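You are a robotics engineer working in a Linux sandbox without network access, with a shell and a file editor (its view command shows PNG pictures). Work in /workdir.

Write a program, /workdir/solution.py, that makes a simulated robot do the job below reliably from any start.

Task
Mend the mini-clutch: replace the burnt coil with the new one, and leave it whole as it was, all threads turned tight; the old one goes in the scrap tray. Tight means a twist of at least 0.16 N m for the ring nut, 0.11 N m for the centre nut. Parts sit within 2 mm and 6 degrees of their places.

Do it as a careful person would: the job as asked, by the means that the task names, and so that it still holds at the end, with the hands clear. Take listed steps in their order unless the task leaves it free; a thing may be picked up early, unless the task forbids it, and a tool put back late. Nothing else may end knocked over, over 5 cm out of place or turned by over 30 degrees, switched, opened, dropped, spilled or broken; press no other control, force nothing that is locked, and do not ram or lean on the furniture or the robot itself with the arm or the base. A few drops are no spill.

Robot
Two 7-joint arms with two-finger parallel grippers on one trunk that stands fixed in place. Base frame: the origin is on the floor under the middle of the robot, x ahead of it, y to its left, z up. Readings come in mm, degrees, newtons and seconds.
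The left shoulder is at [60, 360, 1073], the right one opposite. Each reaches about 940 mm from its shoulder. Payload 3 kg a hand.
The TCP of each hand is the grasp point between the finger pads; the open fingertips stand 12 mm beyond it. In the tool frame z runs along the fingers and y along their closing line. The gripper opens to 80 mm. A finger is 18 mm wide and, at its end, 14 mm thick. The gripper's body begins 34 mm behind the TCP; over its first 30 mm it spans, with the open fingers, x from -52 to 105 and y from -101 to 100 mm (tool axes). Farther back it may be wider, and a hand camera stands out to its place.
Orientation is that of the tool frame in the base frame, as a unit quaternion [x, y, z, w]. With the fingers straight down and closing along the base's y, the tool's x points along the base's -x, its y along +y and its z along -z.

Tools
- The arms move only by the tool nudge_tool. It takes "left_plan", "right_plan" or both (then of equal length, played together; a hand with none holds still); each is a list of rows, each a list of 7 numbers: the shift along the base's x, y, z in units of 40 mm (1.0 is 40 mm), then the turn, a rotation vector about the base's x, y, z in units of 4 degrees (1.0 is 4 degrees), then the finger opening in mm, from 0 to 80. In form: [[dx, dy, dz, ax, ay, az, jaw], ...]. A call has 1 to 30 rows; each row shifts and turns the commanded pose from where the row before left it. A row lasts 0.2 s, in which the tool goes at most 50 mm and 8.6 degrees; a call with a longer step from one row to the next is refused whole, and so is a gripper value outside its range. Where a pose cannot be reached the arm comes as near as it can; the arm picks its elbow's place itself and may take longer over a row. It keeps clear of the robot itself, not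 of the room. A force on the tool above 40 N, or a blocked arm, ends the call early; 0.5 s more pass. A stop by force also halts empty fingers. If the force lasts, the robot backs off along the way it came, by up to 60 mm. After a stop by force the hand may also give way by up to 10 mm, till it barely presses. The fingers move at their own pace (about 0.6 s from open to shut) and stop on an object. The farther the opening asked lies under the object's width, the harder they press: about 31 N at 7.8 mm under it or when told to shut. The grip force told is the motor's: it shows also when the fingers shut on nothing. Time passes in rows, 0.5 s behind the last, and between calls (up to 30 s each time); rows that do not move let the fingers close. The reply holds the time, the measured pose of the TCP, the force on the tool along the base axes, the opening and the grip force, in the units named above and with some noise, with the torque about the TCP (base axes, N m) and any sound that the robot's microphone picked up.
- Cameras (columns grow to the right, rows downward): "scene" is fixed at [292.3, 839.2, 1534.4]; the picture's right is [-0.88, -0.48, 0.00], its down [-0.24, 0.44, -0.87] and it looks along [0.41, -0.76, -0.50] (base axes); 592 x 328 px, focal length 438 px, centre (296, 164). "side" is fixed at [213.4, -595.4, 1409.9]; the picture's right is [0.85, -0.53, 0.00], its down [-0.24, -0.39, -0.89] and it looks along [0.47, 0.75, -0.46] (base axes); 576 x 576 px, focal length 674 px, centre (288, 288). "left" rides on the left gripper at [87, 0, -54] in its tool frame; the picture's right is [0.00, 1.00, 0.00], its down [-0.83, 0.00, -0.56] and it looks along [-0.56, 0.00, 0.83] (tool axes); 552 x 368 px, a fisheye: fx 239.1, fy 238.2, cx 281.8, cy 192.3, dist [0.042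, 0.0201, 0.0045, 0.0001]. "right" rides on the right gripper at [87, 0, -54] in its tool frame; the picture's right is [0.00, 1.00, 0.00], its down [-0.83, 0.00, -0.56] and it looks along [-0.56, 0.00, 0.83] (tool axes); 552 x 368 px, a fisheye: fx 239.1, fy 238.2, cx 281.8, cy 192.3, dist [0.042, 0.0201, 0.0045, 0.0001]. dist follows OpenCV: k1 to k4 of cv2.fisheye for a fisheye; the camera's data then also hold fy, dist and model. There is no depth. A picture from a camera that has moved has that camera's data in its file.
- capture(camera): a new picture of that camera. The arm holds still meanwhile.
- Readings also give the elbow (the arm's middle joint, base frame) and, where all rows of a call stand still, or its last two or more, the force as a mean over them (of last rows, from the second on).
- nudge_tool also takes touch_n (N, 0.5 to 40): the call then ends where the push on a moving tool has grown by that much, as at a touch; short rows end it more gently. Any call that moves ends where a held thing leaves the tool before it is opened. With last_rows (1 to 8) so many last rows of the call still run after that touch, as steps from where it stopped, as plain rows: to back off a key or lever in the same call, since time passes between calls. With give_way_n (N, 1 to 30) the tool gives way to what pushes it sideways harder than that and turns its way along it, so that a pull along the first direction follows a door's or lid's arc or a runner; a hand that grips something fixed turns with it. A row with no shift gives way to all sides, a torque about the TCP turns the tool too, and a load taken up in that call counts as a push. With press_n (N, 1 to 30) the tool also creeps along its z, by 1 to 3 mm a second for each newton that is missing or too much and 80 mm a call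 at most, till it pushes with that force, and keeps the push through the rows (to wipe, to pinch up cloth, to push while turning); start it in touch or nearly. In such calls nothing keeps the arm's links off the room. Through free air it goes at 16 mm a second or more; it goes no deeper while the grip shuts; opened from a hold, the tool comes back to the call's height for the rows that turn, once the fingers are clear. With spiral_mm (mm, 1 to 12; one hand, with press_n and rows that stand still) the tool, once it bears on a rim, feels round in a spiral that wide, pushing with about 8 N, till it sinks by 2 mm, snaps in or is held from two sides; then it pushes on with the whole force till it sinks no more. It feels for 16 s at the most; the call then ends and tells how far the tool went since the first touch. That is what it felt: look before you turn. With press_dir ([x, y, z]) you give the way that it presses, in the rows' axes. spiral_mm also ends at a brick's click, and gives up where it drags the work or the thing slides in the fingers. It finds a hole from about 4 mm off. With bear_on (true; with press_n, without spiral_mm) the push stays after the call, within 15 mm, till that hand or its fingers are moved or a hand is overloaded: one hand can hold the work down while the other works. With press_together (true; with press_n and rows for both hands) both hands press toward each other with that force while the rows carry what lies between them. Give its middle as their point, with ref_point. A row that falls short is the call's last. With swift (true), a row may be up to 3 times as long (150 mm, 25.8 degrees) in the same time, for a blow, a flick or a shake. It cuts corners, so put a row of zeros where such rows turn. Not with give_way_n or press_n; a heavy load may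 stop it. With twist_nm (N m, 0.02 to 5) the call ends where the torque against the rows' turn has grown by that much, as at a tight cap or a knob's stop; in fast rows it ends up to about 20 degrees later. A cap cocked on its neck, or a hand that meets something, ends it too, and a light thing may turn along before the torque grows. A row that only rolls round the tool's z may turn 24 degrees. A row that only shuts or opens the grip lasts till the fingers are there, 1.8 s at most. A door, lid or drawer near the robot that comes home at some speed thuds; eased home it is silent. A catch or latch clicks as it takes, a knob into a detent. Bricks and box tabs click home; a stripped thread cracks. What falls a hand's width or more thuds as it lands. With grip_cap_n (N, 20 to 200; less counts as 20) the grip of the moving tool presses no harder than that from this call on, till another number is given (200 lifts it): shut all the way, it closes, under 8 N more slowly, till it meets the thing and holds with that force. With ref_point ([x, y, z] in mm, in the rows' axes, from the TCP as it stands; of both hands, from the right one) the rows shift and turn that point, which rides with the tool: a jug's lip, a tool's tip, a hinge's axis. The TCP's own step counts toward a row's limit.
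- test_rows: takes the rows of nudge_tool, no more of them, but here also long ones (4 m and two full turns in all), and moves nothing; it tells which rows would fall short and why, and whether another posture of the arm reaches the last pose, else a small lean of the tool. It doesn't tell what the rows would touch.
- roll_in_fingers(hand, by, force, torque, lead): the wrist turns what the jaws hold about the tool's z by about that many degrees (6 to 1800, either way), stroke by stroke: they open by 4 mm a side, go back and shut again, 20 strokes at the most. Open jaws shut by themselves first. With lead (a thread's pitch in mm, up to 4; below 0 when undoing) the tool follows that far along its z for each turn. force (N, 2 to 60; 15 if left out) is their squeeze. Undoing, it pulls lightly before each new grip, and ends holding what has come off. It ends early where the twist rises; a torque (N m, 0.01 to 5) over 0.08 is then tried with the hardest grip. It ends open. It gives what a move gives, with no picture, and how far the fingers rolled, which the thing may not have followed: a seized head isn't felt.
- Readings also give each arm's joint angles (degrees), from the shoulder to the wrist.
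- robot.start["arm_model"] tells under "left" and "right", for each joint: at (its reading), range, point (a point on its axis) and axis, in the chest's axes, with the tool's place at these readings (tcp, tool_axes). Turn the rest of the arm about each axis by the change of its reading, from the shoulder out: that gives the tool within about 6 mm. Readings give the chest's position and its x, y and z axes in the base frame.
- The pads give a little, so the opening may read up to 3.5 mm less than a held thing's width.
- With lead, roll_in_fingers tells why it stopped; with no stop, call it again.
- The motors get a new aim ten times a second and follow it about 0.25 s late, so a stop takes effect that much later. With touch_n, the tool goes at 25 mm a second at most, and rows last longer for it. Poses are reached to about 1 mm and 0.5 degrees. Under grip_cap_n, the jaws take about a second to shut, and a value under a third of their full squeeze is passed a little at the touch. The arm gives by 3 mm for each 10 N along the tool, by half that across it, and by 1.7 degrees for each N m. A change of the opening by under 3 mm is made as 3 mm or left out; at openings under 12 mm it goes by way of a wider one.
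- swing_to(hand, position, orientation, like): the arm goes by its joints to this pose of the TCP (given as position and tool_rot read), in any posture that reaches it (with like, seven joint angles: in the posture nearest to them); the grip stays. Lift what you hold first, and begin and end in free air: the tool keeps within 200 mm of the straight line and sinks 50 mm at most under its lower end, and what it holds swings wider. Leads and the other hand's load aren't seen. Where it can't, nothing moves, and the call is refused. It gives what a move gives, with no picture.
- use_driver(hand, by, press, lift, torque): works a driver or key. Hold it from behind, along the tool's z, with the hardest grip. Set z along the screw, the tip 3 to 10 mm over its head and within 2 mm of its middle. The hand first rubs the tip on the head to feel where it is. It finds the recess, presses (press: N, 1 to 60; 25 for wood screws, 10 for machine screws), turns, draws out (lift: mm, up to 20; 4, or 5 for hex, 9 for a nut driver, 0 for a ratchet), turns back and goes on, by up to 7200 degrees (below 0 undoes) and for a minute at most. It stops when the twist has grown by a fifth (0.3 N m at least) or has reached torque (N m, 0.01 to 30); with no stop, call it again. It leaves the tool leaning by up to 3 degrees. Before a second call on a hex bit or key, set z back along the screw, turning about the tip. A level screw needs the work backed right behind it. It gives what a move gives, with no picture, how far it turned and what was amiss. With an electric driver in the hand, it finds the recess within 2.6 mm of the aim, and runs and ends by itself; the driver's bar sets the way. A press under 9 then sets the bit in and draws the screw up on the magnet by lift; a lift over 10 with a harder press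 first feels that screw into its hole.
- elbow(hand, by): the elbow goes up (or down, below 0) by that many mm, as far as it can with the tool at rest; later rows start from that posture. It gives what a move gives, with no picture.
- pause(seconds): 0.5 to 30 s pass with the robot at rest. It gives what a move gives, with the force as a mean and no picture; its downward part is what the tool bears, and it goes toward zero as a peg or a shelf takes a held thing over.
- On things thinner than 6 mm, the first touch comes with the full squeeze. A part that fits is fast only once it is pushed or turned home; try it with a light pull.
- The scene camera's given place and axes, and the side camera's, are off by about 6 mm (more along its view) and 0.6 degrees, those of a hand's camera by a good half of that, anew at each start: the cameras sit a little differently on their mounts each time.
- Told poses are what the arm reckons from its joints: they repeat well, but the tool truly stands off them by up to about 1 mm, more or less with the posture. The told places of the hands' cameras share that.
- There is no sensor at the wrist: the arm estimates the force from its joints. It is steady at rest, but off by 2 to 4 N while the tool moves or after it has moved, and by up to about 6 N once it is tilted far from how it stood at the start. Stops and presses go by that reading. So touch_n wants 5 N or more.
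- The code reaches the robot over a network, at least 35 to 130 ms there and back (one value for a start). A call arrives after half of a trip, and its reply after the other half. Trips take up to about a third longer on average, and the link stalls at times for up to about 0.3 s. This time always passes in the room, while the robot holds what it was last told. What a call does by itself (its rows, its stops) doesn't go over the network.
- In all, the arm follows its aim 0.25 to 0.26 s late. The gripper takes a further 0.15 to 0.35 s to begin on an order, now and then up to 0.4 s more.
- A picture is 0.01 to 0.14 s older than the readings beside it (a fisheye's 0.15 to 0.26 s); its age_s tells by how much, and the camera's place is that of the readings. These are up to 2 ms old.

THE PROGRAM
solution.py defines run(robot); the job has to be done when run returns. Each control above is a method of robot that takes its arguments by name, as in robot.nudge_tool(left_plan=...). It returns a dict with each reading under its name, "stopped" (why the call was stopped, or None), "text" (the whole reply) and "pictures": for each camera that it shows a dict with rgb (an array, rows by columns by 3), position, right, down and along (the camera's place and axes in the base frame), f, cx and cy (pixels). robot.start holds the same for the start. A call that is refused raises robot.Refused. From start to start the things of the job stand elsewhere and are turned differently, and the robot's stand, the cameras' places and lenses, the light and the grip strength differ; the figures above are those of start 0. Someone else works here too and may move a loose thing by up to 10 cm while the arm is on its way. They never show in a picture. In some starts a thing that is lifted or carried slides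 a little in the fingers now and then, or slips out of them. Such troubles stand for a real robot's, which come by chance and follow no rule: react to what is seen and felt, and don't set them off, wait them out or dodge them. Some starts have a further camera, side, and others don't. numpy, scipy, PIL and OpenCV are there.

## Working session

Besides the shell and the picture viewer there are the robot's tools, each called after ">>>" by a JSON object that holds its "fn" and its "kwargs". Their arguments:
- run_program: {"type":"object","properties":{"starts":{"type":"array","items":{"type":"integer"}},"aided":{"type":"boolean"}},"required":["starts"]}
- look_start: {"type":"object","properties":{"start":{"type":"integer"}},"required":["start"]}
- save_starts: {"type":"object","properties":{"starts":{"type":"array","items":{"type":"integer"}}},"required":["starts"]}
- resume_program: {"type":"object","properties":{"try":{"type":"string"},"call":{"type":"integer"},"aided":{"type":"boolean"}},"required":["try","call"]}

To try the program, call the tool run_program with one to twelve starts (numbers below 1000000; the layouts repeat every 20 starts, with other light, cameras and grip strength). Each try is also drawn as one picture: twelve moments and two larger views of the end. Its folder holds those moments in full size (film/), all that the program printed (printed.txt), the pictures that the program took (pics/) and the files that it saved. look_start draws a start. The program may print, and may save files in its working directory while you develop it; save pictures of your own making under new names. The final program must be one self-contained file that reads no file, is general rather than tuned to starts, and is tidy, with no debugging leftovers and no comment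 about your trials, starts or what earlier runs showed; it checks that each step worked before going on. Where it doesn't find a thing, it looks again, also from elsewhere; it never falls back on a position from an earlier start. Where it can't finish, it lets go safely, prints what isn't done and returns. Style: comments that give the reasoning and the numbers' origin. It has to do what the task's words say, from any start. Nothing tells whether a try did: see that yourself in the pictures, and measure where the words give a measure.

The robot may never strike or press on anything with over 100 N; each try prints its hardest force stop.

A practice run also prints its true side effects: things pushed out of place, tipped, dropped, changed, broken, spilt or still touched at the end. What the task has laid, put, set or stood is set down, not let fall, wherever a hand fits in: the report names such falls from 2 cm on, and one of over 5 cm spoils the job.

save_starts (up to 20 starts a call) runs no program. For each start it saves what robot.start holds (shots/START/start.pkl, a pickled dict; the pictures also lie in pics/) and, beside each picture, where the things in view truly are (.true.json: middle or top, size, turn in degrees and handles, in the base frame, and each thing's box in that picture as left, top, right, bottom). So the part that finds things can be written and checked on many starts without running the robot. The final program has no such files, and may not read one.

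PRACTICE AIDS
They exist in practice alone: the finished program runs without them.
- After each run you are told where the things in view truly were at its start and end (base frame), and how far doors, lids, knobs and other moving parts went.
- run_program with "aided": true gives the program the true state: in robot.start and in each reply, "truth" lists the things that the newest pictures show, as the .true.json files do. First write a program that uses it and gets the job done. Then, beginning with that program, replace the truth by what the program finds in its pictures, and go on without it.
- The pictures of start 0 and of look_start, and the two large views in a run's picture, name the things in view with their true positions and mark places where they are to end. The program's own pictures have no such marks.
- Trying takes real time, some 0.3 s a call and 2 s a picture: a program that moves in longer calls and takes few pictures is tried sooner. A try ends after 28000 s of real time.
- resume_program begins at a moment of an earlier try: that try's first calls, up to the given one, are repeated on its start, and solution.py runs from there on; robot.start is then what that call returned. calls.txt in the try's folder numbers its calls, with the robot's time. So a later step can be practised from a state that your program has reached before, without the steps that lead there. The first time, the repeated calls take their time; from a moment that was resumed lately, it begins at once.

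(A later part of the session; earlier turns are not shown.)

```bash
    def steps(self):
        def carrying(hand, part, put):
            return functools.partial(self.carry, hand, part, put)

        return [("find the compressor", self.survey),
                ("calibrate the cameras", self.calibrate),
                ("measure the compressor", self.measure),
                ("find the shim's peg", self.find_peg),
                *((f"take off the {part.name}", carrying(self.left, part, self.park)) for part in STACK),
                ("find the new coil", self.find_coil),
                ("put the burnt coil in the scrap tray", carrying(self.right, BURNT, self.scrap)),
                ("fit the new coil", carrying(self.right, COIL, self.fit)),
                ("clear the right hand", functools.partial(self.stand_aside, self.right)),
                *((f"fit the {part.name}", carrying(self.left, part, self.fit)) for part in STACK[::-1]),
                ("clear the left hand", functools.partial(self.stand_aside, self.left))]

    # ---- moving about

    def travel(self, hand, xy, yaw, lean=0.0):
        """Queue a move to above xy: first up, then across."""
        height = self.table + TRAVEL
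        return hand.to(z=max(hand.aim[2], height)).to(xy, max(hand.aim[2], height), yaw, lean).to(z=height)

    def stand_aside(self, hand):
        self.travel(hand, self.axis + [-160, 360 * hand.sign], hand.aim[3], hand.aim[4]).by(30).go()

    def look_around(self, hand, middle, yaw, lean, find):
        """Look from above the middle, then from places round it, until find(view) gives something."""
        for shift in ((0, 0), (0, 90 * hand.sign), (-70, 0), (0, -90 * hand.sign), (50, 0)):
            view = self.travel(hand, middle + shift, yaw, lean).look()
            if not hand.held:
                self.bench.add(view)
            found = find(view)
            if found is not None:
                return found
        return None

    def taken(self, but):
        """Discs (x, y, radius) of the known things on the table, but for one part."""
        things = {PEG: self.peg, **self.lying} if but is not SHIM and self.peg is not None else self.lying
        return [(*xy, part.radius) for part, xy in things.items() if part is not but]

    def rest(self, part):
        """Height of the part's underside when it is put aside."""
        return self.table + (PEG_SHOULDER if part is SHIM else 0)

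    def best_yaw(self, part):
        """The yaw at which to pick the part from the table, and the room that this leaves the hand."""
        xy, z = self.lying[part], self.rest(part) + part.grip - self.table
        clutter = self.bench.clutter()
        apart = np.linalg.norm(clutter[:, :2] - xy, axis=1)
        clutter = clutter[(apart > part.radius + 25) & (apart < 220)
                          & (np.linalg.norm(clutter[:, :2] - self.axis, axis=1) > 120)]
        things = np.array([*clutter, *((*(self.axis + turned(body, self.turn)), *body[2:]) for body in BODY),
                           *((*place, 33) for place in self.taken(part))])

        def room(yaw):
            points = attitude(yaw, part.lean).apply(hand_points(part.width + 14)) + [*xy, z]
            beside = np.linalg.norm(points[:, None, :2] - things[:, :2], axis=-1) - things[:, 2]
            return np.maximum(beside, points[:, None, 2] - things[:, 3]).min()

        if part.lean:
            # The plug has to stay between the fingers, and the right arm reaches far only at yaws of 180 to 230.
            plug = self.turn + 180 + self.facing[part]
            costs = {plug + off: 0.05 * abs(off - 30) + max(abs(plug + off - 205) - 25, 0) for off in range(-10, 56, 5)}
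        else:
            costs = {yaw: 0.02 * abs(yaw) for yaw in range(-120, 76, 15)}
        yaw = max(costs, key=lambda yaw: min(room(yaw), 15) - costs[yaw])
        return yaw, room(yaw)

    # ---- getting to know the scene

    def survey(self):
        """Find the compressor to a centimetre, and the bare wood round it."""
        views = [View(self.robot.start["pictures"][hand.side], hand.mount) for hand in (self.left, self.right)]
        for ahead, aside in ((480, 330), (600, 160), (None, None)):
            cap = find_cap(views)
            if cap is not None:
                break
            if ahead is None:
                raise Trouble("the compressor is not in sight")
            views += [hand.to([ahead, aside * hand.sign], 1330, 0, 0).look() for hand in (self.left, self.right)]
        self.axis, self.table = cap[:2], cap[2] - CAP_MIDDLE
        self.bench = Bench(self.axis, self.table)
        for view in views:
            self.bench.add(view)

    def calibrate(self):
        """Show each camera one patch of table from six sides. Turns part its shift from the table's, leans its height."""
        overviews = []
        for hand, wish in ((self.left, (-70, 250)), (self.right, (-100, -440))):
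            for shift in (0, 50 * hand.sign):
                spot = self.bench.free_place(self.axis + wish + [0, shift], 80, 35, [(*self.axis, 100)])
                self.travel(hand, spot, 0)
                views = [hand.to(spot, self.table + up, yaw * hand.sign, lean).wait().look() for yaw, lean, up in
                         ((75, 0, 130), (0, 0, 80), (0, -20, 140), (-90, 0, 130), (-180, 0, 80), (-180, 30, 100))]
                tries = (calibrate(views, spot, self.table + off) for off in (0, 8, -8))
                found = next((result for result in tries if result is not None), None)
                if found is not None:
                    break
            else:
                raise Trouble(f"the {hand.side} camera does not make out the table's grain")
            hand.mount = found[:6]
            if hand is self.left:
                self.table = found[6]
            overviews.append(self.travel(hand, spot, hand.aim[3]).by(60).look())
        self.stand_aside(self.right)
        self.bench = Bench(self.axis, self.table)
        for view in overviews:
            self.bench.add(view)

    def measure(self):
        """The shaft's place and height by touch; the compressor's and the clutch plate's turn by sight."""
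        hand, views = self.left, []
        for yaw in (-90, 0, -180, 80):
            views.append(self.travel(hand, self.axis, yaw).look())
            self.bench.add(views[-1])
            cap = find_cap(views)
            if cap is not None:
                break
        if cap is None or abs(cap[2] - CAP_MIDDLE - self.table) > 8:
            raise Trouble("the dust cap is not where it seemed to be")
        self.axis = hand.axis = cap[:2]
        self.turn = base_heading(views, self.axis, self.table)
        error = self.top_of(PLATE)
        if abs(error) > 5:
            raise Trouble("the clutch plate is not at its height")
        self.table += error
        self.axis = hand.axis = self.centre_on(CAP, self.axis, self.table + CAP.seat, (-90, 0))
        self.springs = springs(views[1], self.axis, self.table + PLATE.seat)

    def centre_on(self, thing, xy, z, yaws):
        """Grip a fixed round thing from two sides; the arm gives way, and so shows its middle to 0.3 mm."""
        hand, xy = self.left, xy.copy()
        for yaw in yaws:
            hand.to(z=z + thing.height + TIP + 8, jaw=thing.width + 16).to(xy, yaw=yaw).go()
            if hand.feel_down(xy, z + thing.grip, 7):
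                raise Trouble(f"the fingers do not go round the {thing.name}")
            for _ in range(3):
                hand.sync().to(xy, z + thing.grip).shut(HARDEST)
                width, drawn = hand.width, (hand.pos[:2] - xy) @ heading(yaw + 90)
                hand.wait(jaw=thing.width + 16).go()
                if abs(width - thing.width) > 2.2:
                    raise Trouble(f"the jaws read {width} mm on the {thing.name}")
                xy += drawn * heading(yaw + 90)
                if abs(drawn) < 0.6:
                    break
        return xy

    def top_of(self, part, force=8):
        """Press the fingertips on a part on the shaft. Returns how much higher it stands than it should."""
        hand, z = self.left, self.table + part.seat + part.height + TIP
        hand.to(z=max(hand.aim[2], z + 14), step=15).to(hand.axis, lean=0).wait(jaw=part.touch).to(z=z + 10, step=15).go()
        hand.feel_down(hand.axis, z - 6, 6)
        hand.press(force)
        return hand.pos[2] - z

    def find_peg(self):
        peg = self.look_around(self.left, self.axis + [-90, 60], 0, 0, lambda view: find_part(
            view, PEG, self.axis, 250, self.table, [(*self.axis, 110)]))
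        if peg is None:
            raise Trouble("the peg is not in sight")
        # These two yaws keep the long side of the gripper away from the compressor.
        side = (math.degrees(math.atan2(*(self.axis - peg)[::-1])) + 90) % 180 - 90
        self.travel(self.left, peg, side - 45)
        self.peg = self.centre_on(PEG, peg, self.table, (side - 45, side + 45))

    def find_coil(self):
        """Find the new coil, and the shaft as the right arm and its camera see it."""
        hand, yaw = self.right, self.turn + 210
        self.stand_aside(self.left)
        if not self.search(hand, COIL, self.axis + [20, -200], 240):
            raise Trouble("the new coil is not in sight")
        self.travel(hand, self.axis + self.reach_round(BURNT, yaw), yaw, BURNT.lean).to(z=self.table + 235)
        hand.axis, strength = fit_edges(hand.look(), NOSE, self.axis, self.table)
        if strength < 0.45 or np.linalg.norm(hand.axis - self.axis) > 3:
            hand.axis = self.axis

    # ---- picking

    def carry(self, hand, part, put):
        """Pick the part from wherever it is and put it; after a miss or a slip, start again from there."""
        for _ in range(6):
            try:
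                if hand.held is None:
                    (self.pick_from_table if part in self.lying else self.pick_from_shaft)(hand, part)
                return put(hand, part)
            except Missed as miss:
                print(f"{miss}; trying again")
                if isinstance(miss, Dropped):
                    self.trace(hand, part)
        raise Trouble(f"six tries with the {part.name} have failed")

    def trace(self, hand, part):
        """Find a part that slipped: on the table near by, or else back on the shaft."""
        lost = hand.pos[:2]
        hand.wait(3).wait(jaw=part.width + 14).go()
        self.facing[part] = hand.yaw - hand.home_yaw
        if not self.search(hand, part, lost, 160):
            if np.linalg.norm(lost - self.axis) > 30:
                raise Trouble(f"the {part.name} is lost")
            self.lying.pop(part, None)

    def search(self, hand, part, around, reach):
        """Look for the part from above and note where it lies. Returns True if it was found."""
        def find(view):
            xy = find_part(view, part, around, reach, self.rest(part), [(*self.axis, 75), *self.taken(part)])
            return xy if xy is not None and self.note(view, part, xy) else None

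        return self.look_around(hand, around, 205 if part.lean else 0, part.lean, find) is not None

    def note(self, view, part, xy):
        """Note where a part lies and, if that shows, how it is turned. Returns False if the plug is hidden."""
        if part is PLATE:
            self.facing[part] = turn_between(self.springs, springs(view, xy, self.table))
        if part is COIL:
            plug = plug_heading(view, xy, self.table)
            if plug is None:
                return False
            self.facing[part] = plug - 180 - self.turn
        self.lying[part] = xy
        return True

    def reach_round(self, part, yaw):
        """From a part's axis to the TCP: leaning fingers take it with their ends."""
        return TIP * math.sin(math.radians(part.lean)) * heading(yaw)

    def look_closely(self, hand, part, xy, yaw):
        """Hover 30 mm over the part. Returns the view and where it shows the part, or None."""
        hand.to(xy + self.reach_round(part, yaw), self.rest(part) + part.height + TIP + 30, yaw, part.lean)
        view = hand.look()
        return view, find_part(view, part, xy, 24, self.rest(part))

    def pick_from_table(self, hand, part):
        # Someone may move the part as the hand comes near: grip only after two looks agree with the aim.
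        for _ in range(5):
            xy, (yaw, room) = self.lying[part], self.best_yaw(part)
            self.travel(hand, xy + self.reach_round(part, yaw), yaw, part.lean).wait(jaw=part.width + 14).go()
            if room < 10 and hand.feel_down(hand.aim[:2], self.rest(part) + part.height + TIP + 30, 8, step=5):
                raise Missed(f"something is in the way above the {part.name}")
            bias = self.bias.get(part, np.median(list(self.bias.values()), axis=0) if self.bias else (0, 0))
            bias = turned(bias, yaw) * (hand is self.left)
            _, first = self.look_closely(hand, part, xy, yaw)
            view, second = self.look_closely(hand.wait(4), part, xy, yaw)
            if second is None or not self.note(view, part, second - bias):
                if not self.search(hand, part, xy, 150):
                    raise Trouble(f"the {part.name} is not in sight")
            elif first is not None and np.linalg.norm(first - second) < 1 and np.linalg.norm(second - bias - xy) < 4:
                break
        else:
            raise Missed(f"the {part.name} does not lie still")
        self.grasp(hand, part, self.lying[part], self.rest(part), yaw)
        hand.home_yaw = yaw - self.facing.get(part, 0)
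        del self.lying[part]
        hand.by(12, step=6).by(38, step=20).go()

    def pick_from_shaft(self, hand, part):
        yaw = self.turn + 210 if part.lean else 0
        z = self.table + part.seat + self.raised.get(part, 0)
        self.travel(hand, hand.axis + self.reach_round(part, yaw), yaw, part.lean)
        self.grasp(hand, part, hand.axis, z, yaw)
        hand.home_yaw = yaw
        if part.pitch:
            self.unscrew(part, z + part.grip)
        if part is CAP:
            hand.by(22, step=2).go()   # the arm gives about 0.6 mm for each newton, and the cap holds up to 25
        hand.to(z=self.table + SHAFT + 10 + part.grip, step=8).go()

    def grasp(self, hand, part, xy, z, yaw):
        """Grip the part whose underside is centred at xy, z."""
        aim = xy + self.reach_round(part, yaw)
        hand.wait(jaw=part.width + 14).settle(aim, z + part.height + TIP + 5, yaw, part.lean)
        if hand.feel_down(aim, z + part.grip, 7):
            raise Missed(f"the fingers do not go round the {part.name}")
        self.clasp(hand, part, aim, z + part.grip, part.squeeze)
        hand.held, hand.ahead = part, (xy - hand.pos[:2]) @ heading(yaw)

    def clasp(self, hand, part, xy, z, squeeze):
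        """Shut on the part and return the TCP's height. Jaws that read too wide have caught what lies below it."""
        for up in (0, 1.2, 2.4):
            hand.sync().to(xy, z + up).shut(squeeze)
            width = hand.width
            if abs(width - part.width) < 2.2:
                return z + up
            hand.wait(jaw=part.width + 14).go()
            if width < part.width:
                break
        raise Missed(f"the jaws read {width} mm on the {part.name}")

    # ---- the threads

    def regrip(self, nut, z, yaw, squeeze):
        hand = self.left
        hand.wait(jaw=nut.width + 11).to(yaw=yaw, turn=23.5).go()
        return self.clasp(hand, nut, hand.axis, z, squeeze)

    def unscrew(self, nut, z):
        """Undo stroke by stroke, following the pitch, until the nut comes along with a pull of 3 mm."""
        hand, rise = self.left, nut.pitch * (UNDONE - DONE_UP) / 360
        hand.held = None
        for stroke in range(12):
            z = self.regrip(nut, z, DONE_UP, nut.squeeze if stroke else HARDEST) + rise
            before = hand.pos[2]
            hand.to(z=z, yaw=UNDONE).by(3).wait().go()
            self.raised[nut] = min(z - self.table - nut.seat - nut.grip, 6 * nut.pitch)
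            if hand.pos[2] - before > rise + 1.5:
                hand.held, hand.ahead = nut, (hand.axis - hand.pos[:2]) @ heading(UNDONE)
                return
            hand.by(-3)
        self.raised[nut] = 0
        hand.wait(jaw=nut.width + 14).go()
        raise Missed(f"the {nut.name} does not come off")

    def screw_on(self, nut, z):
        """Run the nut down its six turns (seven strokes and a bit), then go on in small steps until it is tight."""
        hand, sink = self.left, nut.pitch * (UNDONE - DONE_UP) / 360
        floor, idle = self.table + nut.seat + nut.grip, []
        hand.sync().by(-1.5)   # a light push lets the thread catch
        for stroke in range(11):
            if stroke:
                z = self.regrip(nut, z, UNDONE, nut.squeeze)
            self.raised[nut] = z - floor
            if stroke < 7:
                hand.by(-sink, yaw=DONE_UP).wait().go()
                idle.append(hand.twist)   # the estimate's offset: the nut still runs free
            elif self.tighten(nut, np.median(idle)):
                return
            z = max(z - sink, floor)
        hand.wait(jaw=nut.width + 14).go()
        raise Missed(f"the {nut.name} does not get tight")

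    def tighten(self, nut, idle):
        """One stroke in steps of 10 degrees. Returns True as soon as the nut is tight."""
        hand, widths, twists = self.left, [self.left.width], []
        for yaw in range(UNDONE - 10, DONE_UP - 1, -10):
            hand.to(yaw=yaw).go()
            widths.append(hand.width)
            twists.append(hand.twist - idle)
            # The hexagon pushes the jaws apart only at twice the 0.11 N m asked: 25 N on a flat 7 mm long, and friction.
            if nut is NUT and hand.width > min(widths) + 0.9:
                return True
            # The ring nut is nearly round, so go by the twist; single readings scatter by 0.1 N m, hence six.
            if nut is RING and len(twists) >= 6 and np.mean(twists[-6:]) > 0.21:
                return True
        return False

    # ---- placing

    def lower(self, hand, part, xy, z, yaw, start, shifts, slack):
        """Bring the held part down to stand at xy, z, from a height start of its underside.

        Where it sticks, it is lifted and tried at the next shift. It may stop early by slack, having slid in the jaws."""
        waiting, turns = list(shifts), list(TURNS)
        along, across, turn = waiting.pop(0)
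        push = 5 if part.width < 45 else 9   # the heavy parts upset the force estimate more
        while True:
            aim = xy + turned((along - hand.ahead, across), yaw + turn)
            hand.settle(aim, start + part.grip, yaw + turn, part.lean)
            hand.feel_down(aim, z + part.grip - (2.5 if part is SHIM else 6), push, step=2 if push < 9 else 3)
            above = hand.pos[2] - part.grip - z
            if above < slack:
                return
            start = z + above + 2
            hand.sync().to(z=start + part.grip + 3, step=3).go()
            if part is COIL and above < 30 and turns:   # on the nose already, with its plug on a pin of the bracket
                turn = turns.pop(0)[2]
            elif waiting:
                along, across, _ = waiting.pop(0)
            else:
                raise Missed(f"the {part.name} does not go down")

    def release(self, hand, part):
        hand.held = None
        hand.sync().wait(jaw=part.width + 14).go()

    def set_down(self, hand, part, xy, z, yaw):
        """Stand the part at xy, z and let go. Returns where its axis then is."""
        self.travel(hand, xy - hand.ahead * heading(yaw), yaw, part.lean).to(z=z + part.grip + 50)
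        if part is SHIM:
            self.lower(hand, part, xy, z, yaw, z + 8, SHIFTS, 2.5)
        else:
            self.lower(hand, part, xy, z, yaw, z + 8, SHIFTS[:1], 6.5)
        self.lying[part] = hand.pos[:2] + hand.ahead * heading(yaw)
        self.facing[part] = yaw - hand.home_yaw
        self.release(hand, part)
        hand.to(z=z + part.height + TIP + 30, step=20)
        return self.lying[part]

    def park(self, hand, part):
        """Put the part aside, the shim on its peg, and learn what the camera makes of it there."""
        xy, yaw = self.peg, 200 if part.lean else 0
        if part is not SHIM:
            # 130 mm round the shaft keeps the gripper (102 to each side) off the compressor's ears.
            xy = self.bench.free_place(self.axis + part.park, part.radius + 10, 25, [(*self.axis, 130), *self.taken(part)])
            if not part.lean and self.bench.strike_out(self.travel(hand, xy, yaw).look(), xy, part.radius + 15):
                raise Missed(f"the place for the {part.name} is not free")
        xy = self.set_down(hand, part, xy, self.rest(part), yaw)
        _, seen = self.look_closely(hand, part, xy, yaw)
        if seen is not None and np.linalg.norm(seen - xy) < 4:
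            self.bias[part] = turned(seen - xy, -yaw)
        elif not self.search(hand, part, xy, 150):
            raise Trouble(f"the {part.name} is not where it was put")

    def scrap(self, hand, part):
        """Stand the burnt coil in the tray, with its plug toward the robot, and see that it is in."""
        def look_for_tray(near):
            # From 100 mm short of the tray, the coil in the jaws hides none of it.
            found = self.look_around(hand, near - 100 * heading(20), 200, part.lean, lambda view: find_tray(view, self.table))
            if found is None:
                raise Trouble("the scrap tray is not in sight")
            return found

        seen = self.bench.cells[self.bench.tray][:, :2]
        tray = look_for_tray(np.median(seen, axis=0) if len(seen) else self.axis + [0, -250])
        xy = self.set_down(hand, part, tray + 19 * heading(20), self.table + 4, 200)
        if np.linalg.norm(look_for_tray(tray) - xy) > 40:
            raise Missed("the burnt coil is not in the tray")

    def fit(self, hand, part):
        """Put the part on the shaft as it was, make it fast and feel that it is home."""
        yaw = UNDONE if part.pitch else hand.home_yaw
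        if hand is self.left and yaw > UNDONE:
            yaw -= 120
        stand = 6 * part.pitch + (0.5 if part.pitch else 1.3 if part is CAP else 0)   # before it is made fast
        z = self.table + part.seat + stand
        self.travel(hand, hand.axis - hand.ahead * heading(yaw), yaw, part.lean)
        # A part slides in the jaws by up to 2.6 mm at a time; the shim would be gone by then.
        self.lower(hand, part, hand.axis, z, yaw, self.table + SHAFT + 6, SHIFTS, 2.5 if part is SHIM else 5.5)
        self.raised[part] = stand
        if part.pitch:
            hand.held = None
            self.screw_on(part, z + part.grip)
        self.release(hand, part)
        if part.touch:
            self.raised[part] = self.top_of(part, 30 if part is CAP else 8)   # the cap snaps on at 25 N at most
            hand.by(15, step=5).go()
            if abs(self.raised[part]) > 1.5:
                raise Missed(f"the {part.name} stands {self.raised[part]:.1f} mm off its seat")

    def let_go(self):
        """Put down what is held, open and rise."""
        for hand in (self.left, self.right):
            hand.rows = []
            hand.sync(turn=True)
            try:
                if hand.held:
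                    self.park(hand, hand.held)
                hand.wait(jaw=max(hand.jaw, hand.width + 14))
                hand.to(z=hand.aim[2] if self.table is None else max(hand.aim[2], self.table + TRAVEL)).go()
            except (Trouble, self.robot.Refused) as trouble:
                print(f"The {hand.side} hand is not clear: {trouble}.")


def run(robot):
    job = Job(robot)
    steps = job.steps()
    for done, (_, step) in enumerate(steps):
        try:
            step()
        except (Trouble, robot.Refused) as trouble:
            print(f"Stopped: {trouble}.")
            job.let_go()
            print("Not done:", "; ".join(name for name, _ in steps[done:]) + ".")
            return
    print("The clutch is whole again with the new coil, and the burnt one is in the tray.")
E
cat > src/z_dev.py <<'E'


# ======== development hooks (not part of the final program)
import pickle as _pickle, sys as _sys, time as _time
np.set_printoptions(suppress=True, linewidth=200, precision=2)
_LOG = open("log.txt", "w")
_print = print
def print(*a, **k):
    if "file" not in k: _print("##", *a, file=_LOG, flush=True)
    _print(*a, **k)
def dbg(*a): _print("   >>", *a, file=_LOG, flush=True)
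def _stack():
    f = _sys._getframe(2); names = []; part = ""
    while f:
        if f.f_code.co_filename == _stack.__code__.co_filename and f.f_code.co_name not in ("run", "go", "call", "wrapped", "look", "<lambda>", "<listcomp>", "carry"):
            names.append(f.f_code.co_name)
        p = f.f_locals.get("part") or f.f_locals.get("nut")
        if isinstance(p, Part) and not part: part = p.name.replace(" ", "").replace("'", "")
        f = f.f_back
    return names, part
class Logged:
    def __init__(s, robot):
        s.r = robot; s.start = robot.start; s.Refused = robot.Refused; s.n = 0; s.last = robot.start
        _pickle.dump(robot.start, open("c000_start.pkl", "wb"))
    def __getattr__(s, name):
        def call(**kw):
            s.n += 1
            names, part = _stack()
            try: r = getattr(s.r, name)(**kw)
            except s.Refused as e:
                dbg("REFUSED", name, kw, e); raise
            if name == "capture":
                d = {**{k: v for k, v in s.last.items() if k not in ("pictures", "truth")}, **{k: v for k, v in r.items() if k != "pictures"}, "pic": r["pictures"][kw["camera"]], "camera": kw["camera"]}
                tag = "-".join(names[::-1]) + "_" + part
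                _pickle.dump(d, open(f"c{s.n:03d}_{tag}.pkl", "wb"))
                _print(s.n, "capture", kw["camera"], tag, [(t["name"], t.get("centre"), t.get("yaw"), t.get("tilt")) for t in r.get("truth", []) if part and t["name"].replace(" ", "").endswith(part)], file=_LOG, flush=True)
                return r
            if name == "test_rows":
                _print(s.n, name, r["text"], file=_LOG, flush=True); return r
            s.last = r
            h = "right" if "right_plan" in kw or kw.get("hand") == "right" else "left"
            plan = np.array(kw.get(h + "_plan", [[0] * 7]))
            e = (Rotation.from_quat(r[h + "_tool_rot"]) * DOWN.inv()).as_euler("ZYX", degrees=True)
            extra = [x for x in r["text"].split("\n") if not x.startswith(("stopped", "left_", "right_", "time", "chest", "left joints allow", "right joints allow"))]
            opt = {k: v for k, v in kw.items() if not k.endswith("_plan")}
            st = r["stopped"] or ""
            st = "TOUCH" if "changed by as much" in st else st[:150]
            _print(f"{s.n} t={r['time']} {'<'.join(names[:2])} {part} {h[0]} n={len(plan)} d={np.round(plan[:, :3].sum(0) * 40, 1)} jaw={plan[-1, 6]:.0f} {opt or ''} p={r[h + '_position']} ypr={np.round(e, 1)} F={r[h + '_force']} T={r[h + '_wrist_torque'][2]} w={r[h + '_grip_width']} g={r[h + '_grasp_force']} {st} {extra or ''}", file=_LOG, flush=True)
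            return r
        return call
def _trace(owner, name, show):
    f = owner[name] if isinstance(owner, dict) else getattr(owner, name)
    def wrapped(*a, **k):
        r = f(*a, **k); dbg(name, *show(r, *a)); return r
    if isinstance(owner, dict): owner[name] = wrapped
    else: setattr(owner, name, wrapped)
_g = globals()
_trace(_g, "calibrate", lambda r, *a: (r, a[1], a[2]))
_trace(_g, "find_cap", lambda r, *a: (r,))
_trace(_g, "find_tray", lambda r, *a: (r,))
_trace(_g, "base_heading", lambda r, *a: (r,))
_trace(_g, "plug_heading", lambda r, *a: (r,))
_trace(_g, "turn_between", lambda r, *a: (r,))
_trace(_g, "fit_edges", lambda r, *a: (r[0], round(float(r[1]), 2)))
_trace(_g, "find_part", lambda r, *a: (a[1].name, r))
_trace(Job, "best_yaw", lambda r, *a: (a[1].name, np.array(r)))
_trace(Job, "centre_on", lambda r, *a: (a[1].name, r))
_trace(Job, "top_of", lambda r, *a: (a[1].name, round(r, 2)))
_trace(Job, "park", lambda r, *a: (a[2].name, a[0].lying.get(a[2]), "bias", a[0].bias.get(a[2])))
_trace(Job, "grasp", lambda r, *a: (a[2].name, "ahead", round(a[1].ahead, 2), "w", a[1].width))
_trace(Job, "lower", lambda r, *a: (a[2].name, "above", round(a[1].pos[2] - a[2].grip - a[4], 2)))
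_trace(Job, "tighten", lambda r, *a: (a[1].name, r, "idle", a[2]))
_Job_init = Job.__init__
def _init(self, robot):
    _Job_init(self, robot); globals()["JOB"] = self
Job.__init__ = _init
_carry = Job.carry
def _carry2(self, hand, part, put):
    _pickle.dump({k: v for k, v in self.__dict__.items() if k not in ("robot", "left", "right", "lying", "facing", "raised", "bias")} | {k: {p.name: v for p, v in getattr(self, k).items()} for k in ("lying", "facing", "raised", "bias")} | {"hands": [(h.mount, h.axis, h.jaw) for h in (self.left, self.right)]}, open(f"state_{self.robot.n:03d}_{put.__name__}_{part.name.replace(' ', '')}.pk", "wb"))
    return _carry(self, hand, part, put)
Job.carry = _carry2
_run = run
def run(robot):
    _run(Logged(robot))
E
cat > build.sh <<'E'
#!/bin/bash
# build.sh dev|final
cd /workdir
if [ "$1" = final ]; then cat src/[a-f]_*.py > solution.py; else cat src/[a-f]_*.py src/z_dev.py $2 > solution.py; fi
python3 -m py_compile solution.py && wc -l solution.py
E
chmod +x build.sh; mv src/aided_job.py src/logged.py src_old1/; sed -i 's/\[a-e\]_/[a-f]_/; s/im=cv2.remap(v.rgb,m,None,cv2.INTER_CUBIC)/im=np.clip(cv2.remap(v.rgb,m,None,cv2.INTER_CUBIC),0,255).astype(np.uint8)/' dev/core.py; ./build.sh dev
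cat > /tmp/t9.py <<'E'
exec(open('/workdir/dev/core.py').read())
M={'dust cap':CAP,'centre nut':NUT,'clutch plate':PLATE,'gap shim':SHIM,'ring nut':RING,'six-rib pulley':PULLEY,'new coil':COIL,'burnt coil':BURNT}
for n,p in M.items():
    for pre in ('near_','parked_','far_'):
        out=[]
        for run in RUNS:
            v,d=vw(run,pre+n.replace(' ',''))
            if v is None or truth(d,n) is None: continue
            c=tcentre(truth(d,n))[:2]; z=cal(run,d['camera'])[6]+(16 if p is SHIM else 0)
            xy=find_part(v,p,c+[3,-2],24,z)
            out.append('MISS %.2f'%fit_edges(v,p.edges,c,z)[1] if xy is None else '%.1f/%.2f'%(np.linalg.norm(xy-c),fit_edges(v,p.edges,xy,z)[1]))
        print(n,pre,out)
for run in RUNS:
    C=np.array(truth(pk(run,'axis0'),'dust cap')['centre'][:2]); m=cal(run,'left'); out=[]
    for tag in ('cal_hi_left','axis0','axis-90','on_centrenut'):
        v,d=vw(run,tag); t0=time.time(); xy=find_part(v,PEG,C,250,m[6],[(*C,110)]); out.append(None if xy is None else (np.round(xy-C-[-125.5,65],1),round(float(fit_edges(v,PEG.edges,xy,m[6])[1]),2)))
    v,d=vw(run,'on_old'); o=fit_edges(v,NOSE,C,cal(run,'right')[6])
    v,d=vw(run,'right_over'); xy=find_part(v,COIL,C+[20,-200],240,840,[(*C,75)]); 
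    ref=springs(vw(run,'axis0')[0],C,m[6]+160); v2,d2=vw(run,'near_clutchplate')
    print(run[-8:],out,o[0]-C,round(float(o[1]),2),None if xy is None else xy-tcentre(truth(d,'new coil'))[:2],turn_between(ref,springs(v2,tcentre(truth(d2,'clutch plate'))[:2],m[6])),end=' ')
    for tag in ('near_newcoil','far_newcoil'):
        v,d=vw(run,tag); t=truth(d,'new coil'); z=cal(run,'right')[6]
        xy,e=fit_edges(v,COIL.edges,tcentre(t)[:2],z); a=plug_heading(v,xy,z); print(None if a is None else round(float((a-t['yaw']+90+180)%360-180),1),end=' ')
    print()
# calibration from the start pictures' guess
for run in RUNS:
    st=pickle.load(open(run+'/c000_start.pkl','rb')); cap=find_cap([View(st['pictures'][k],np.zeros(6)) for k in ('left','right')])
    ds=[pickle.load(open(f,'rb')) for f in sorted(glob.glob(f'{run}/c*_cal?_left.pkl'))]; spot=np.array(ds[1]['pic']['position'][:2])+[87,0]
    print(run[-8:],cap[2]-CAP_MIDDLE,[None if r is None else round(float(np.abs(r-cal(run,'left')).max()),1) for r in (calibrate([View(d['pic'],np.zeros(6)) for d in ds],spot,840+o) for o in (-12,-6,6,12))])
E
python3 /tmp/t9.py
```

```text
1117 solution.py
dust cap near_ ['0.3/0.73', '0.7/0.73', '1.3/0.68', '0.3/0.71', '0.8/0.65', '1.7/0.74']
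dust cap parked_ ['0.3/0.74', '0.4/0.71', '1.0/0.67', '0.4/0.71', '0.7/0.64', '1.4/0.74', '1.1/0.69']
dust cap far_ ['1.0/0.82', '0.7/0.79', '1.8/0.75', '0.7/0.84', '1.0/0.73', '1.6/0.85']
centre nut near_ ['1.1/0.66', '0.8/0.79', '1.1/0.66', '0.7/0.57', '0.2/0.58', '0.7/0.62']
centre nut parked_ ['0.9/0.64', '0.5/0.80', '1.4/0.70', '1.9/0.59', '1.7/0.58', '0.7/0.58', '0.9/0.62']
centre nut far_ ['0.5/0.96', '1.4/0.96', '1.7/0.91', '1.5/1.09', '1.3/0.72', '0.6/0.96']
clutch plate near_ ['0.6/0.75', '0.9/0.78', '1.4/0.71', '1.6/0.77', '0.9/0.76', '0.6/0.79', '1.2/0.71']
clutch plate parked_ ['0.7/0.74', '0.8/0.79', '1.7/0.71', '2.6/0.73', '1.1/0.76', '0.0/0.75', '1.4/0.72']
clutch plate far_ ['1.0/0.84', '0.4/0.82', '1.4/0.77', '1.6/0.84', '3.6/0.72', '1.1/0.81', '2.9/0.76']
gap shim near_ ['0.6/0.62', '1.0/0.67', '1.0/0.62', '0.2/0.67', '0.5/0.55', '1.8/0.62', '0.9/0.62']
gap shim parked_ ['0.7/0.55', '0.8/0.55', '1.1/0.54', '0.5/0.62', '0.8/0.53', '2.1/0.61', '0.9/0.54']
gap shim far_ ['MISS 0.86', 'MISS 0.87', 'MISS 0.83', 'MISS 0.91', '0.8/0.71', '1.8/0.89', 'MISS 0.83']
ring nut near_ ['0.3/0.69', '1.1/0.67', '0.7/0.62', '0.8/0.69', '1.1/0.63', '1.3/0.70', '1.4/0.58']
ring nut parked_ ['0.5/0.69', '0.8/0.66', '1.2/0.62', '1.3/0.70', '1.3/0.63', '0.8/0.70', '1.7/0.62']
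ring nut far_ ['0.7/0.81', '0.9/0.79', '1.3/0.75', '0.9/0.84', '1.4/0.74', '1.8/0.82', '1.9/0.75']
six-rib pulley near_ ['0.4/0.79', '0.5/0.92', '0.3/0.85', '0.1/0.67', '1.3/0.66', '1.0/0.70', '1.2/0.80']
six-rib pulley parked_ ['0.5/0.79', '0.6/0.91', '1.7/0.85', '0.6/0.68', '0.6/0.66', '0.1/0.69', '1.3/0.79']
six-rib pulley far_ ['0.6/1.01', '1.0/1.05', '1.3/0.98', '0.6/1.09', '1.4/0.81', '0.9/1.02', '1.3/0.90']
new coil near_ ['1.3/0.71', '0.7/0.81', '0.5/0.81', '0.5/0.67', '1.6/0.76', '0.9/0.74', '1.2/0.65']
new coil parked_ []
new coil far_ ['1.6/0.77', '1.3/0.87', '0.6/0.90', '0.5/0.71', '0.6/0.80', '1.0/0.81', '1.5/0.71']
burnt coil near_ []
burnt coil parked_ ['MISS 0.36', 'MISS 0.39', 'MISS 0.41', 'MISS 0.35', 'MISS 0.38', 'MISS 0.38', 'MISS 0.37']
burnt coil far_ []
4_start3 [(array([-1. ,  0.9]), 0.75), (array([-0.6,  0.2]), 1.05), (array([-0.2,  0.1]), 0.67), (array([-0.6, -0.4]), 1.07)] [-0.1  -0.75] 1.15 [-1.42  0.35] 0 0.4 0.4 
5_start0 [(array([-1. ,  2.8]), 0.77), (array([0.2, 0.8]), 0.98), (array([0.7, 0.6]), 0.67), (array([0.2, 0.7]), 1.01)] [0.45 0.2 ] 1.21 [-0.47  1.79] 0 0.2 -0.6 
_start11 [(array([2., 0.]), 0.69), (array([ 1.3, -1.2]), 0.96), (array([ 2. , -1.2]), 0.62), (array([ 1.4, -1.5]), 0.98)] [ 0.55 -0.55] 1.24 [-0.17 -0.55] 0 -0.2 0.2 
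_start12 [(array([2. , 1.3]), 0.82), (array([ 2. , -0.2]), 1.03), (array([ 2.2, -0.6]), 0.7), (array([ 1.8, -0.5]), 1.05)] [0.3 0.1] 1.12 [0.58 0.47] 0 -0.8 -0.6 
_start17 [(array([ 2.3, -0.6]), 0.67), (array([ 1.4, -2.2]), 1.0), (array([ 1.5, -1.7]), 0.66), (array([ 0.9, -2.5]), 1.01)] [-0.1  0.2] 1.24 [2.35 1.06] -1 -0.4 -0.2 
_start18 [(array([-0.3, -0.2]), 0.73), (array([-1. , -1.3]), 1.04), (array([-0.5, -1.1]), 0.67), (array([-1.6, -1.4]), 1.05)] [ 0.2  -0.65] 1.17 [-1.12 -1.32] 0 -0.8 -0.4 
5_start6 [(array([1.4, 0.6]), 0.61), (array([-0.9, -1.3]), 1.03), (array([ 0.2, -2.1]), 0.64), (array([-0.6, -1.7]), 1.03)] [-0.75  0.1 ] 1.19 [-3.05  0.01] -2 -0.6 -0.8 
4_start3 836.0162834570856 [0.0, 0.0, 0.0, 0.0]
5_start0 834.5280489536572 [0.0, 0.0, 0.0, 0.0]
_start11 840.4788845281369 [0.0, 0.0, 0.0, 0.0]
_start12 842.1385228986367 [0.0, 0.0, 0.0, 0.0]
_start17 839.4543720267411 [0.0, 0.0, 0.0, 0.0]
_start18 836.3046114134297 [0.0, 0.0, 0.0, 0.0]
5_start6 842.477019192314 [0.0, 0.0, 0.0, 0.0]
```

```bash
cd /workdir && wc -l src/*.py && cat build.sh && cat src/a_motion.py src/b_view.py
```

```text
  183 src/a_motion.py
   83 src/b_view.py
   63 src/c_calib.py
   93 src/d_parts.py
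  124 src/e_scene.py
  487 src/f_job.py
   84 src/z_dev.py
 1117 total
#!/bin/bash
# build.sh dev|final
cd /workdir
if [ "$1" = final ]; then cat src/[a-f]_*.py > solution.py; else cat src/[a-f]_*.py src/z_dev.py $2 > solution.py; fi
python3 -m py_compile solution.py && wc -l solution.py
"""Replace the burnt coil of a small compressor clutch.

The left hand takes the stack apart (dust cap, centre nut, clutch plate, gap shim, ring nut, pulley) and
parks the parts. The right hand carries the burnt coil to the scrap tray and fits the new one. The left hand
then builds the stack up again and tightens both nuts.

The fits leave about a millimetre, which is less than the cameras' mounts are off. So each hand camera is first
calibrated on the table's grain, the shaft is found by touch, and each parked part is looked at once where it
was let go, which shows what error is left. Lengths are in mm, angles in degrees, forces in N.
"""
import functools
import itertools
import math
from dataclasses import dataclass

import cv2
import numpy as np
from scipy.ndimage import gaussian_filter1d, maximum_filter
from scipy.optimize import least_squares
from scipy.spatial.transform import Rotation

DOWN = Rotation.from_quat([0, 1, 0, 0])   # fingers straight down, closing along the base's y
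TIP = 12.3                                # fingertips beyond the TCP
HARDEST = 200                             # the grip cap that lifts the cap
SHAFT = 202                               # top of the shaft above the table
TRAVEL = 262                              # TCP above the table: the deepest load (38) clears the shaft by 22
UNDONE, DONE_UP = 85, -215                # a screwing stroke: five flats of a nut, within the last joint's range


class Trouble(Exception):
    """A step did not work."""


class Missed(Trouble):
    """A pick or a placing did not work and may be tried again."""


class Dropped(Missed):
    """The held part has left the fingers."""


# ---------------------------------------------------------------- the arms

def attitude(yaw, lean=0.0):
    """Tool orientation: fingers down, turned by yaw, then leaned so that the camera side rises."""
    return Rotation.from_euler("ZY", [yaw, lean], degrees=True) * DOWN


def heading(degrees):
    return np.array([math.cos(math.radians(degrees)), math.sin(math.radians(degrees))])


def turned(xy, degrees):
    return xy[0] * heading(degrees) + xy[1] * heading(degrees + 90)


class Hand:
    """One arm. to() queues rows and run() plays them; the aim is x, y, z, yaw, lean."""

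    def __init__(self, robot, side):
        self.robot, self.side = robot, side
        self.sign = 1 if side == "left" else -1
        self.rows, self.jaw = [], 80.0
        self.mount = np.zeros(6)   # the camera's error, see View
        self.axis = None           # the compressor's shaft as this arm reckons it
        self.held = None           # the loose part in the jaws,
        self.ahead = 0.0           # how far its axis is from the TCP along heading(yaw),
        self.home_yaw = 0.0        # and the yaw at which it is turned as it was on the shaft
        self.note(robot.start)
        self.sync(turn=True)

    def note(self, reply):
        self.reply = reply
        self.pos = np.array(reply[self.side + "_position"], float)
        self.rot = Rotation.from_quat(reply[self.side + "_tool_rot"])
        self.width = reply[self.side + "_grip_width"]
        self.twist = reply[self.side + "_wrist_torque"][2]
        yaw, self.lean, _ = (self.rot * DOWN.inv()).as_euler("ZYX", degrees=True)
        middle = -65 * self.sign   # middle of the last joint's range, as a yaw
        self.yaw = (yaw - middle + 180) % 360 - 180 + middle

    def sync(self, turn=False):
        """Count the next rows from where the tool is, not from where it was sent."""
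        if turn:
            self.aim, self.aim_rot = np.array([*self.pos, self.yaw, self.lean]), self.rot
        self.aim[:3] = self.pos
        return self

    def to(self, xy=None, z=None, yaw=None, lean=None, jaw=None, step=35.0, turn=20.0):
        goal = self.aim.copy()
        for where, value in ((slice(0, 2), xy), (2, z), (3, yaw), (4, lean)):
            if value is not None:
                goal[where] = value
        if jaw is not None:
            self.jaw = float(min(jaw, 80))
        if (self.aim_rot * attitude(*self.aim[3:]).inv()).magnitude() > 1e-3:
            self._row(self.aim)
        start, way = self.aim, goal - self.aim
        if max(abs(start[4]), abs(goal[4])) > 1.5 or np.linalg.norm(way[:3]) > 1.6:
            turn = min(turn, 8.0)   # only a pure roll may exceed 8.6 degrees a row
        count = max(1, math.ceil(np.linalg.norm(way[:3]) / step), math.ceil(np.hypot(*way[3:]) / turn))
        for k in range(1, count + 1):
            self._row(start + way * k / count)
        return self

    def _row(self, aim):
        rot = attitude(*aim[3:])
        turn = (rot * self.aim_rot.inv()).as_rotvec(degrees=True)
        self.rows.append([*map(float, (aim[:3] - self.aim[:3]) / 40), *map(float, turn / 4), self.jaw])
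        self.aim, self.aim_rot = aim, rot

    def by(self, dz, **how):
        return self.to(z=self.aim[2] + dz, **how)

    def wait(self, rows=1, jaw=None):
        if jaw is not None:
            self.jaw = float(min(jaw, 80))
        self.rows += [[0.0] * 6 + [self.jaw]] * rows
        return self

    def run(self, **options):
        """Play the queued rows. Returns False if a touch or a force ended them early."""
        rows, self.rows, stopped = self.rows, [], None
        while rows and not stopped:
            self.note(self.robot.nudge_tool(**{self.side + "_plan": rows[:30]}, **options))
            rows, stopped = rows[30:], self.reply["stopped"]
        if stopped:
            self.sync(turn=True)
        if self.held and (self.width < self.held.width - 4 or "left the tool" in (stopped or "")):
            part, self.held = self.held, None
            raise Dropped(f"the {part.name} slipped out of the fingers")
        return not stopped

    def go(self):
        """Play the queued rows as a move through free air."""
        if not self.run():
            raise Missed(f"the {self.side} arm was stopped on its way")

    def settle(self, xy, z, yaw, lean=0.0):
        """Come down to a pose in short steps until one of them lands well: each adds up to 0.5 mm of error."""
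        for above in (3.0, 1.5, 0.0, 0.5, 0.0):
            self.to(xy, z + above, yaw, lean, step=15).wait().go()
            off = np.linalg.norm(self.sync().pos[:2] - xy)
            if above < 2 and off < 0.3:
                break
        if off > 2 or abs(self.yaw - yaw) > 3:
            raise Missed(f"the {self.side} arm does not reach {np.round(xy)}")

    def feel_down(self, xy, z, push, step=3.0):
        """Sink toward z. Returns True if something bore before that.

        The force estimate wanders by up to 4 N, so a touch only counts once a second try gets no deeper."""
        yaw, lean = self.aim[3:]
        for _ in range(8):
            before = self.pos[2]
            if self.to(xy, z, yaw, lean, step=step).run(touch_n=push):
                return self.pos[2] > z + 1.6
            if before - self.pos[2] < 0.5:
                break
        return self.pos[2] > z + 1

    def press(self, force):
        """Bear down with this force on what lies just under the tool."""
        self.wait(14).run(press_n=force)
        self.sync()

    def shut(self, squeeze):
        self.wait(jaw=0).run(grip_cap_n=squeeze)

    def look(self):
        """A picture at rest; the extra row outlasts the arm's lag and the picture's age."""
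        self.wait().go()
        return View(self.robot.capture(camera=self.side)["pictures"][self.side], self.mount)


def hand_points(opening):
    """Points that fill the hand, in the tool frame: fingers, their links, body, its lug, camera and wrist."""
    jaw = min(opening, 80) / 2
    boxes = [(-9, 9, jaw, jaw + 14, -15, 12), (-9, 9, jaw, jaw + 26, -34, -15), (-17, 17, 0, 102, -105, -34),
             (-52, -17, 0, 16, -80, -46), (69, 110, 0, 25, -85, -50), (-44, 44, 0, 44, -200, -112)]
    half = [point for box in boxes for point in itertools.product(
        *(np.linspace(low, high, 2 + int((high - low) / 12)) for low, high in zip(box[::2], box[1::2])))]
    return np.concatenate([half, np.array(half) * [1, -1, 1]])


# ---------------------------------------------------------------- the cameras

def chroma(rgb):
    """Red and blue against green, as logarithms: these hardly change in a shadow."""
    level = np.log(rgb.astype(np.float32) + 6)
    return np.stack([level[..., 0] - level[..., 1], level[..., 2] - level[..., 1]], -1)


def grid(middle, half, step, z):
    """Points of a level square, indexed [along x, along y]."""
    line = np.arange(-half, half + step / 2, step)
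    x, y = np.meshgrid(middle[0] + line, middle[1] + line, indexing="ij")
    return np.stack([x, y, np.full_like(x, z)], -1)


def at_height(xy, z):
    return np.concatenate([xy, np.full_like(xy[..., :1], z)], -1)


class View:
    """A picture of a hand camera. mount is that camera's error: shift and turn, in its own axes."""

    def __init__(self, picture, mount):
        self.rgb = picture["rgb"].astype(np.float32)
        self.focal = np.array([picture["f"], picture["fy"]], float)
        self.middle = np.array([picture["cx"], picture["cy"]], float)
        self.bend = [*picture["dist"][::-1], 1.0]
        self.told_eye = np.array(picture["position"], float)
        self.told_axes = np.array([picture["right"], picture["down"], picture["along"]], float).T
        self.remount(mount)

    def remount(self, mount):
        self.eye = self.told_eye + self.told_axes @ mount[:3]
        self.axes = self.told_axes @ Rotation.from_rotvec(mount[3:6], degrees=True).as_matrix()

    def project(self, points):
        local = (points - self.eye) @ self.axes
        off = np.hypot(local[..., :1], local[..., 1:2]) + 1e-9
        angle = np.arctan2(off, local[..., 2:])
        return self.middle + self.focal * local[..., :2] / off * angle * np.polyval(self.bend, angle ** 2)

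    def ray(self, pixels):
        flat = (pixels - self.middle) / self.focal
        angle = bent = np.linalg.norm(flat, axis=-1, keepdims=True) + 1e-9
        for _ in range(12):
            angle = bent / np.polyval(self.bend, angle ** 2)
        return np.concatenate([flat / bent * np.sin(angle), np.cos(angle)], -1) @ self.axes.T

    def on_plane(self, pixels, z):
        ray = self.ray(pixels)
        return self.eye + ray * (z - self.eye[2]) / ray[..., 2:]

    def sample(self, image, points):
        """The image's values where these points appear; 0 outside the picture."""
        pixels = self.project(points).astype(np.float32)
        values = cv2.remap(image, pixels.reshape(-1, pixels.shape[-2], 2), None, cv2.INTER_LINEAR)
        return values.reshape(pixels.shape[:-1] + image.shape[2:])

    def wood(self):
        """The table's colour in this picture: the median of all that is bright and yellowish."""
        tint = chroma(self.rgb)
        woodlike = (abs(tint[..., 0] - 0.25) < 0.2) & (abs(tint[..., 1] + 0.5) < 0.38) & (self.rgb[..., 1] > 50)
        return np.median(self.rgb[woodlike], axis=0) if woodlike.any() else np.ones(3)

    def paint(self):
        """Masks of the paints, judged against the wood so that light and colour cast drop out.

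        Against wood, steel and black read (-0.2, 0.33), the cap (0.8, 0.3), blue paint (-1, 0.8) and the tray
        (0.5, -0.3); the limits lie halfway. Black and steel share one mask, since glare turns black white."""
        rgb = cv2.GaussianBlur(self.rgb, (0, 0), 0.6)
        red, blue = np.moveaxis(chroma(rgb) - chroma(self.wood), -1, 0)
        light = rgb[..., 1] / self.wood[1]
        wood = (np.hypot(red, blue) < 0.22) & (light > 0.45)
        orange = (red > 0.27) & (blue < 0)
        grey = (np.hypot(red + 0.2, blue - 0.35) < 0.3) & ~wood
        masks = {"wood": wood, "orange": orange, "ground": wood | orange, "thing": ~(wood | orange),
                 "grey": grey, "white": grey & (light > 0.65), "warm": blue < 0.2,
                 "red": (red > 0.5) & (blue > 0), "blue": (red < 0) & (blue > 0.55)}
        return {name: mask.astype(np.float32) for name, mask in masks.items()}
```

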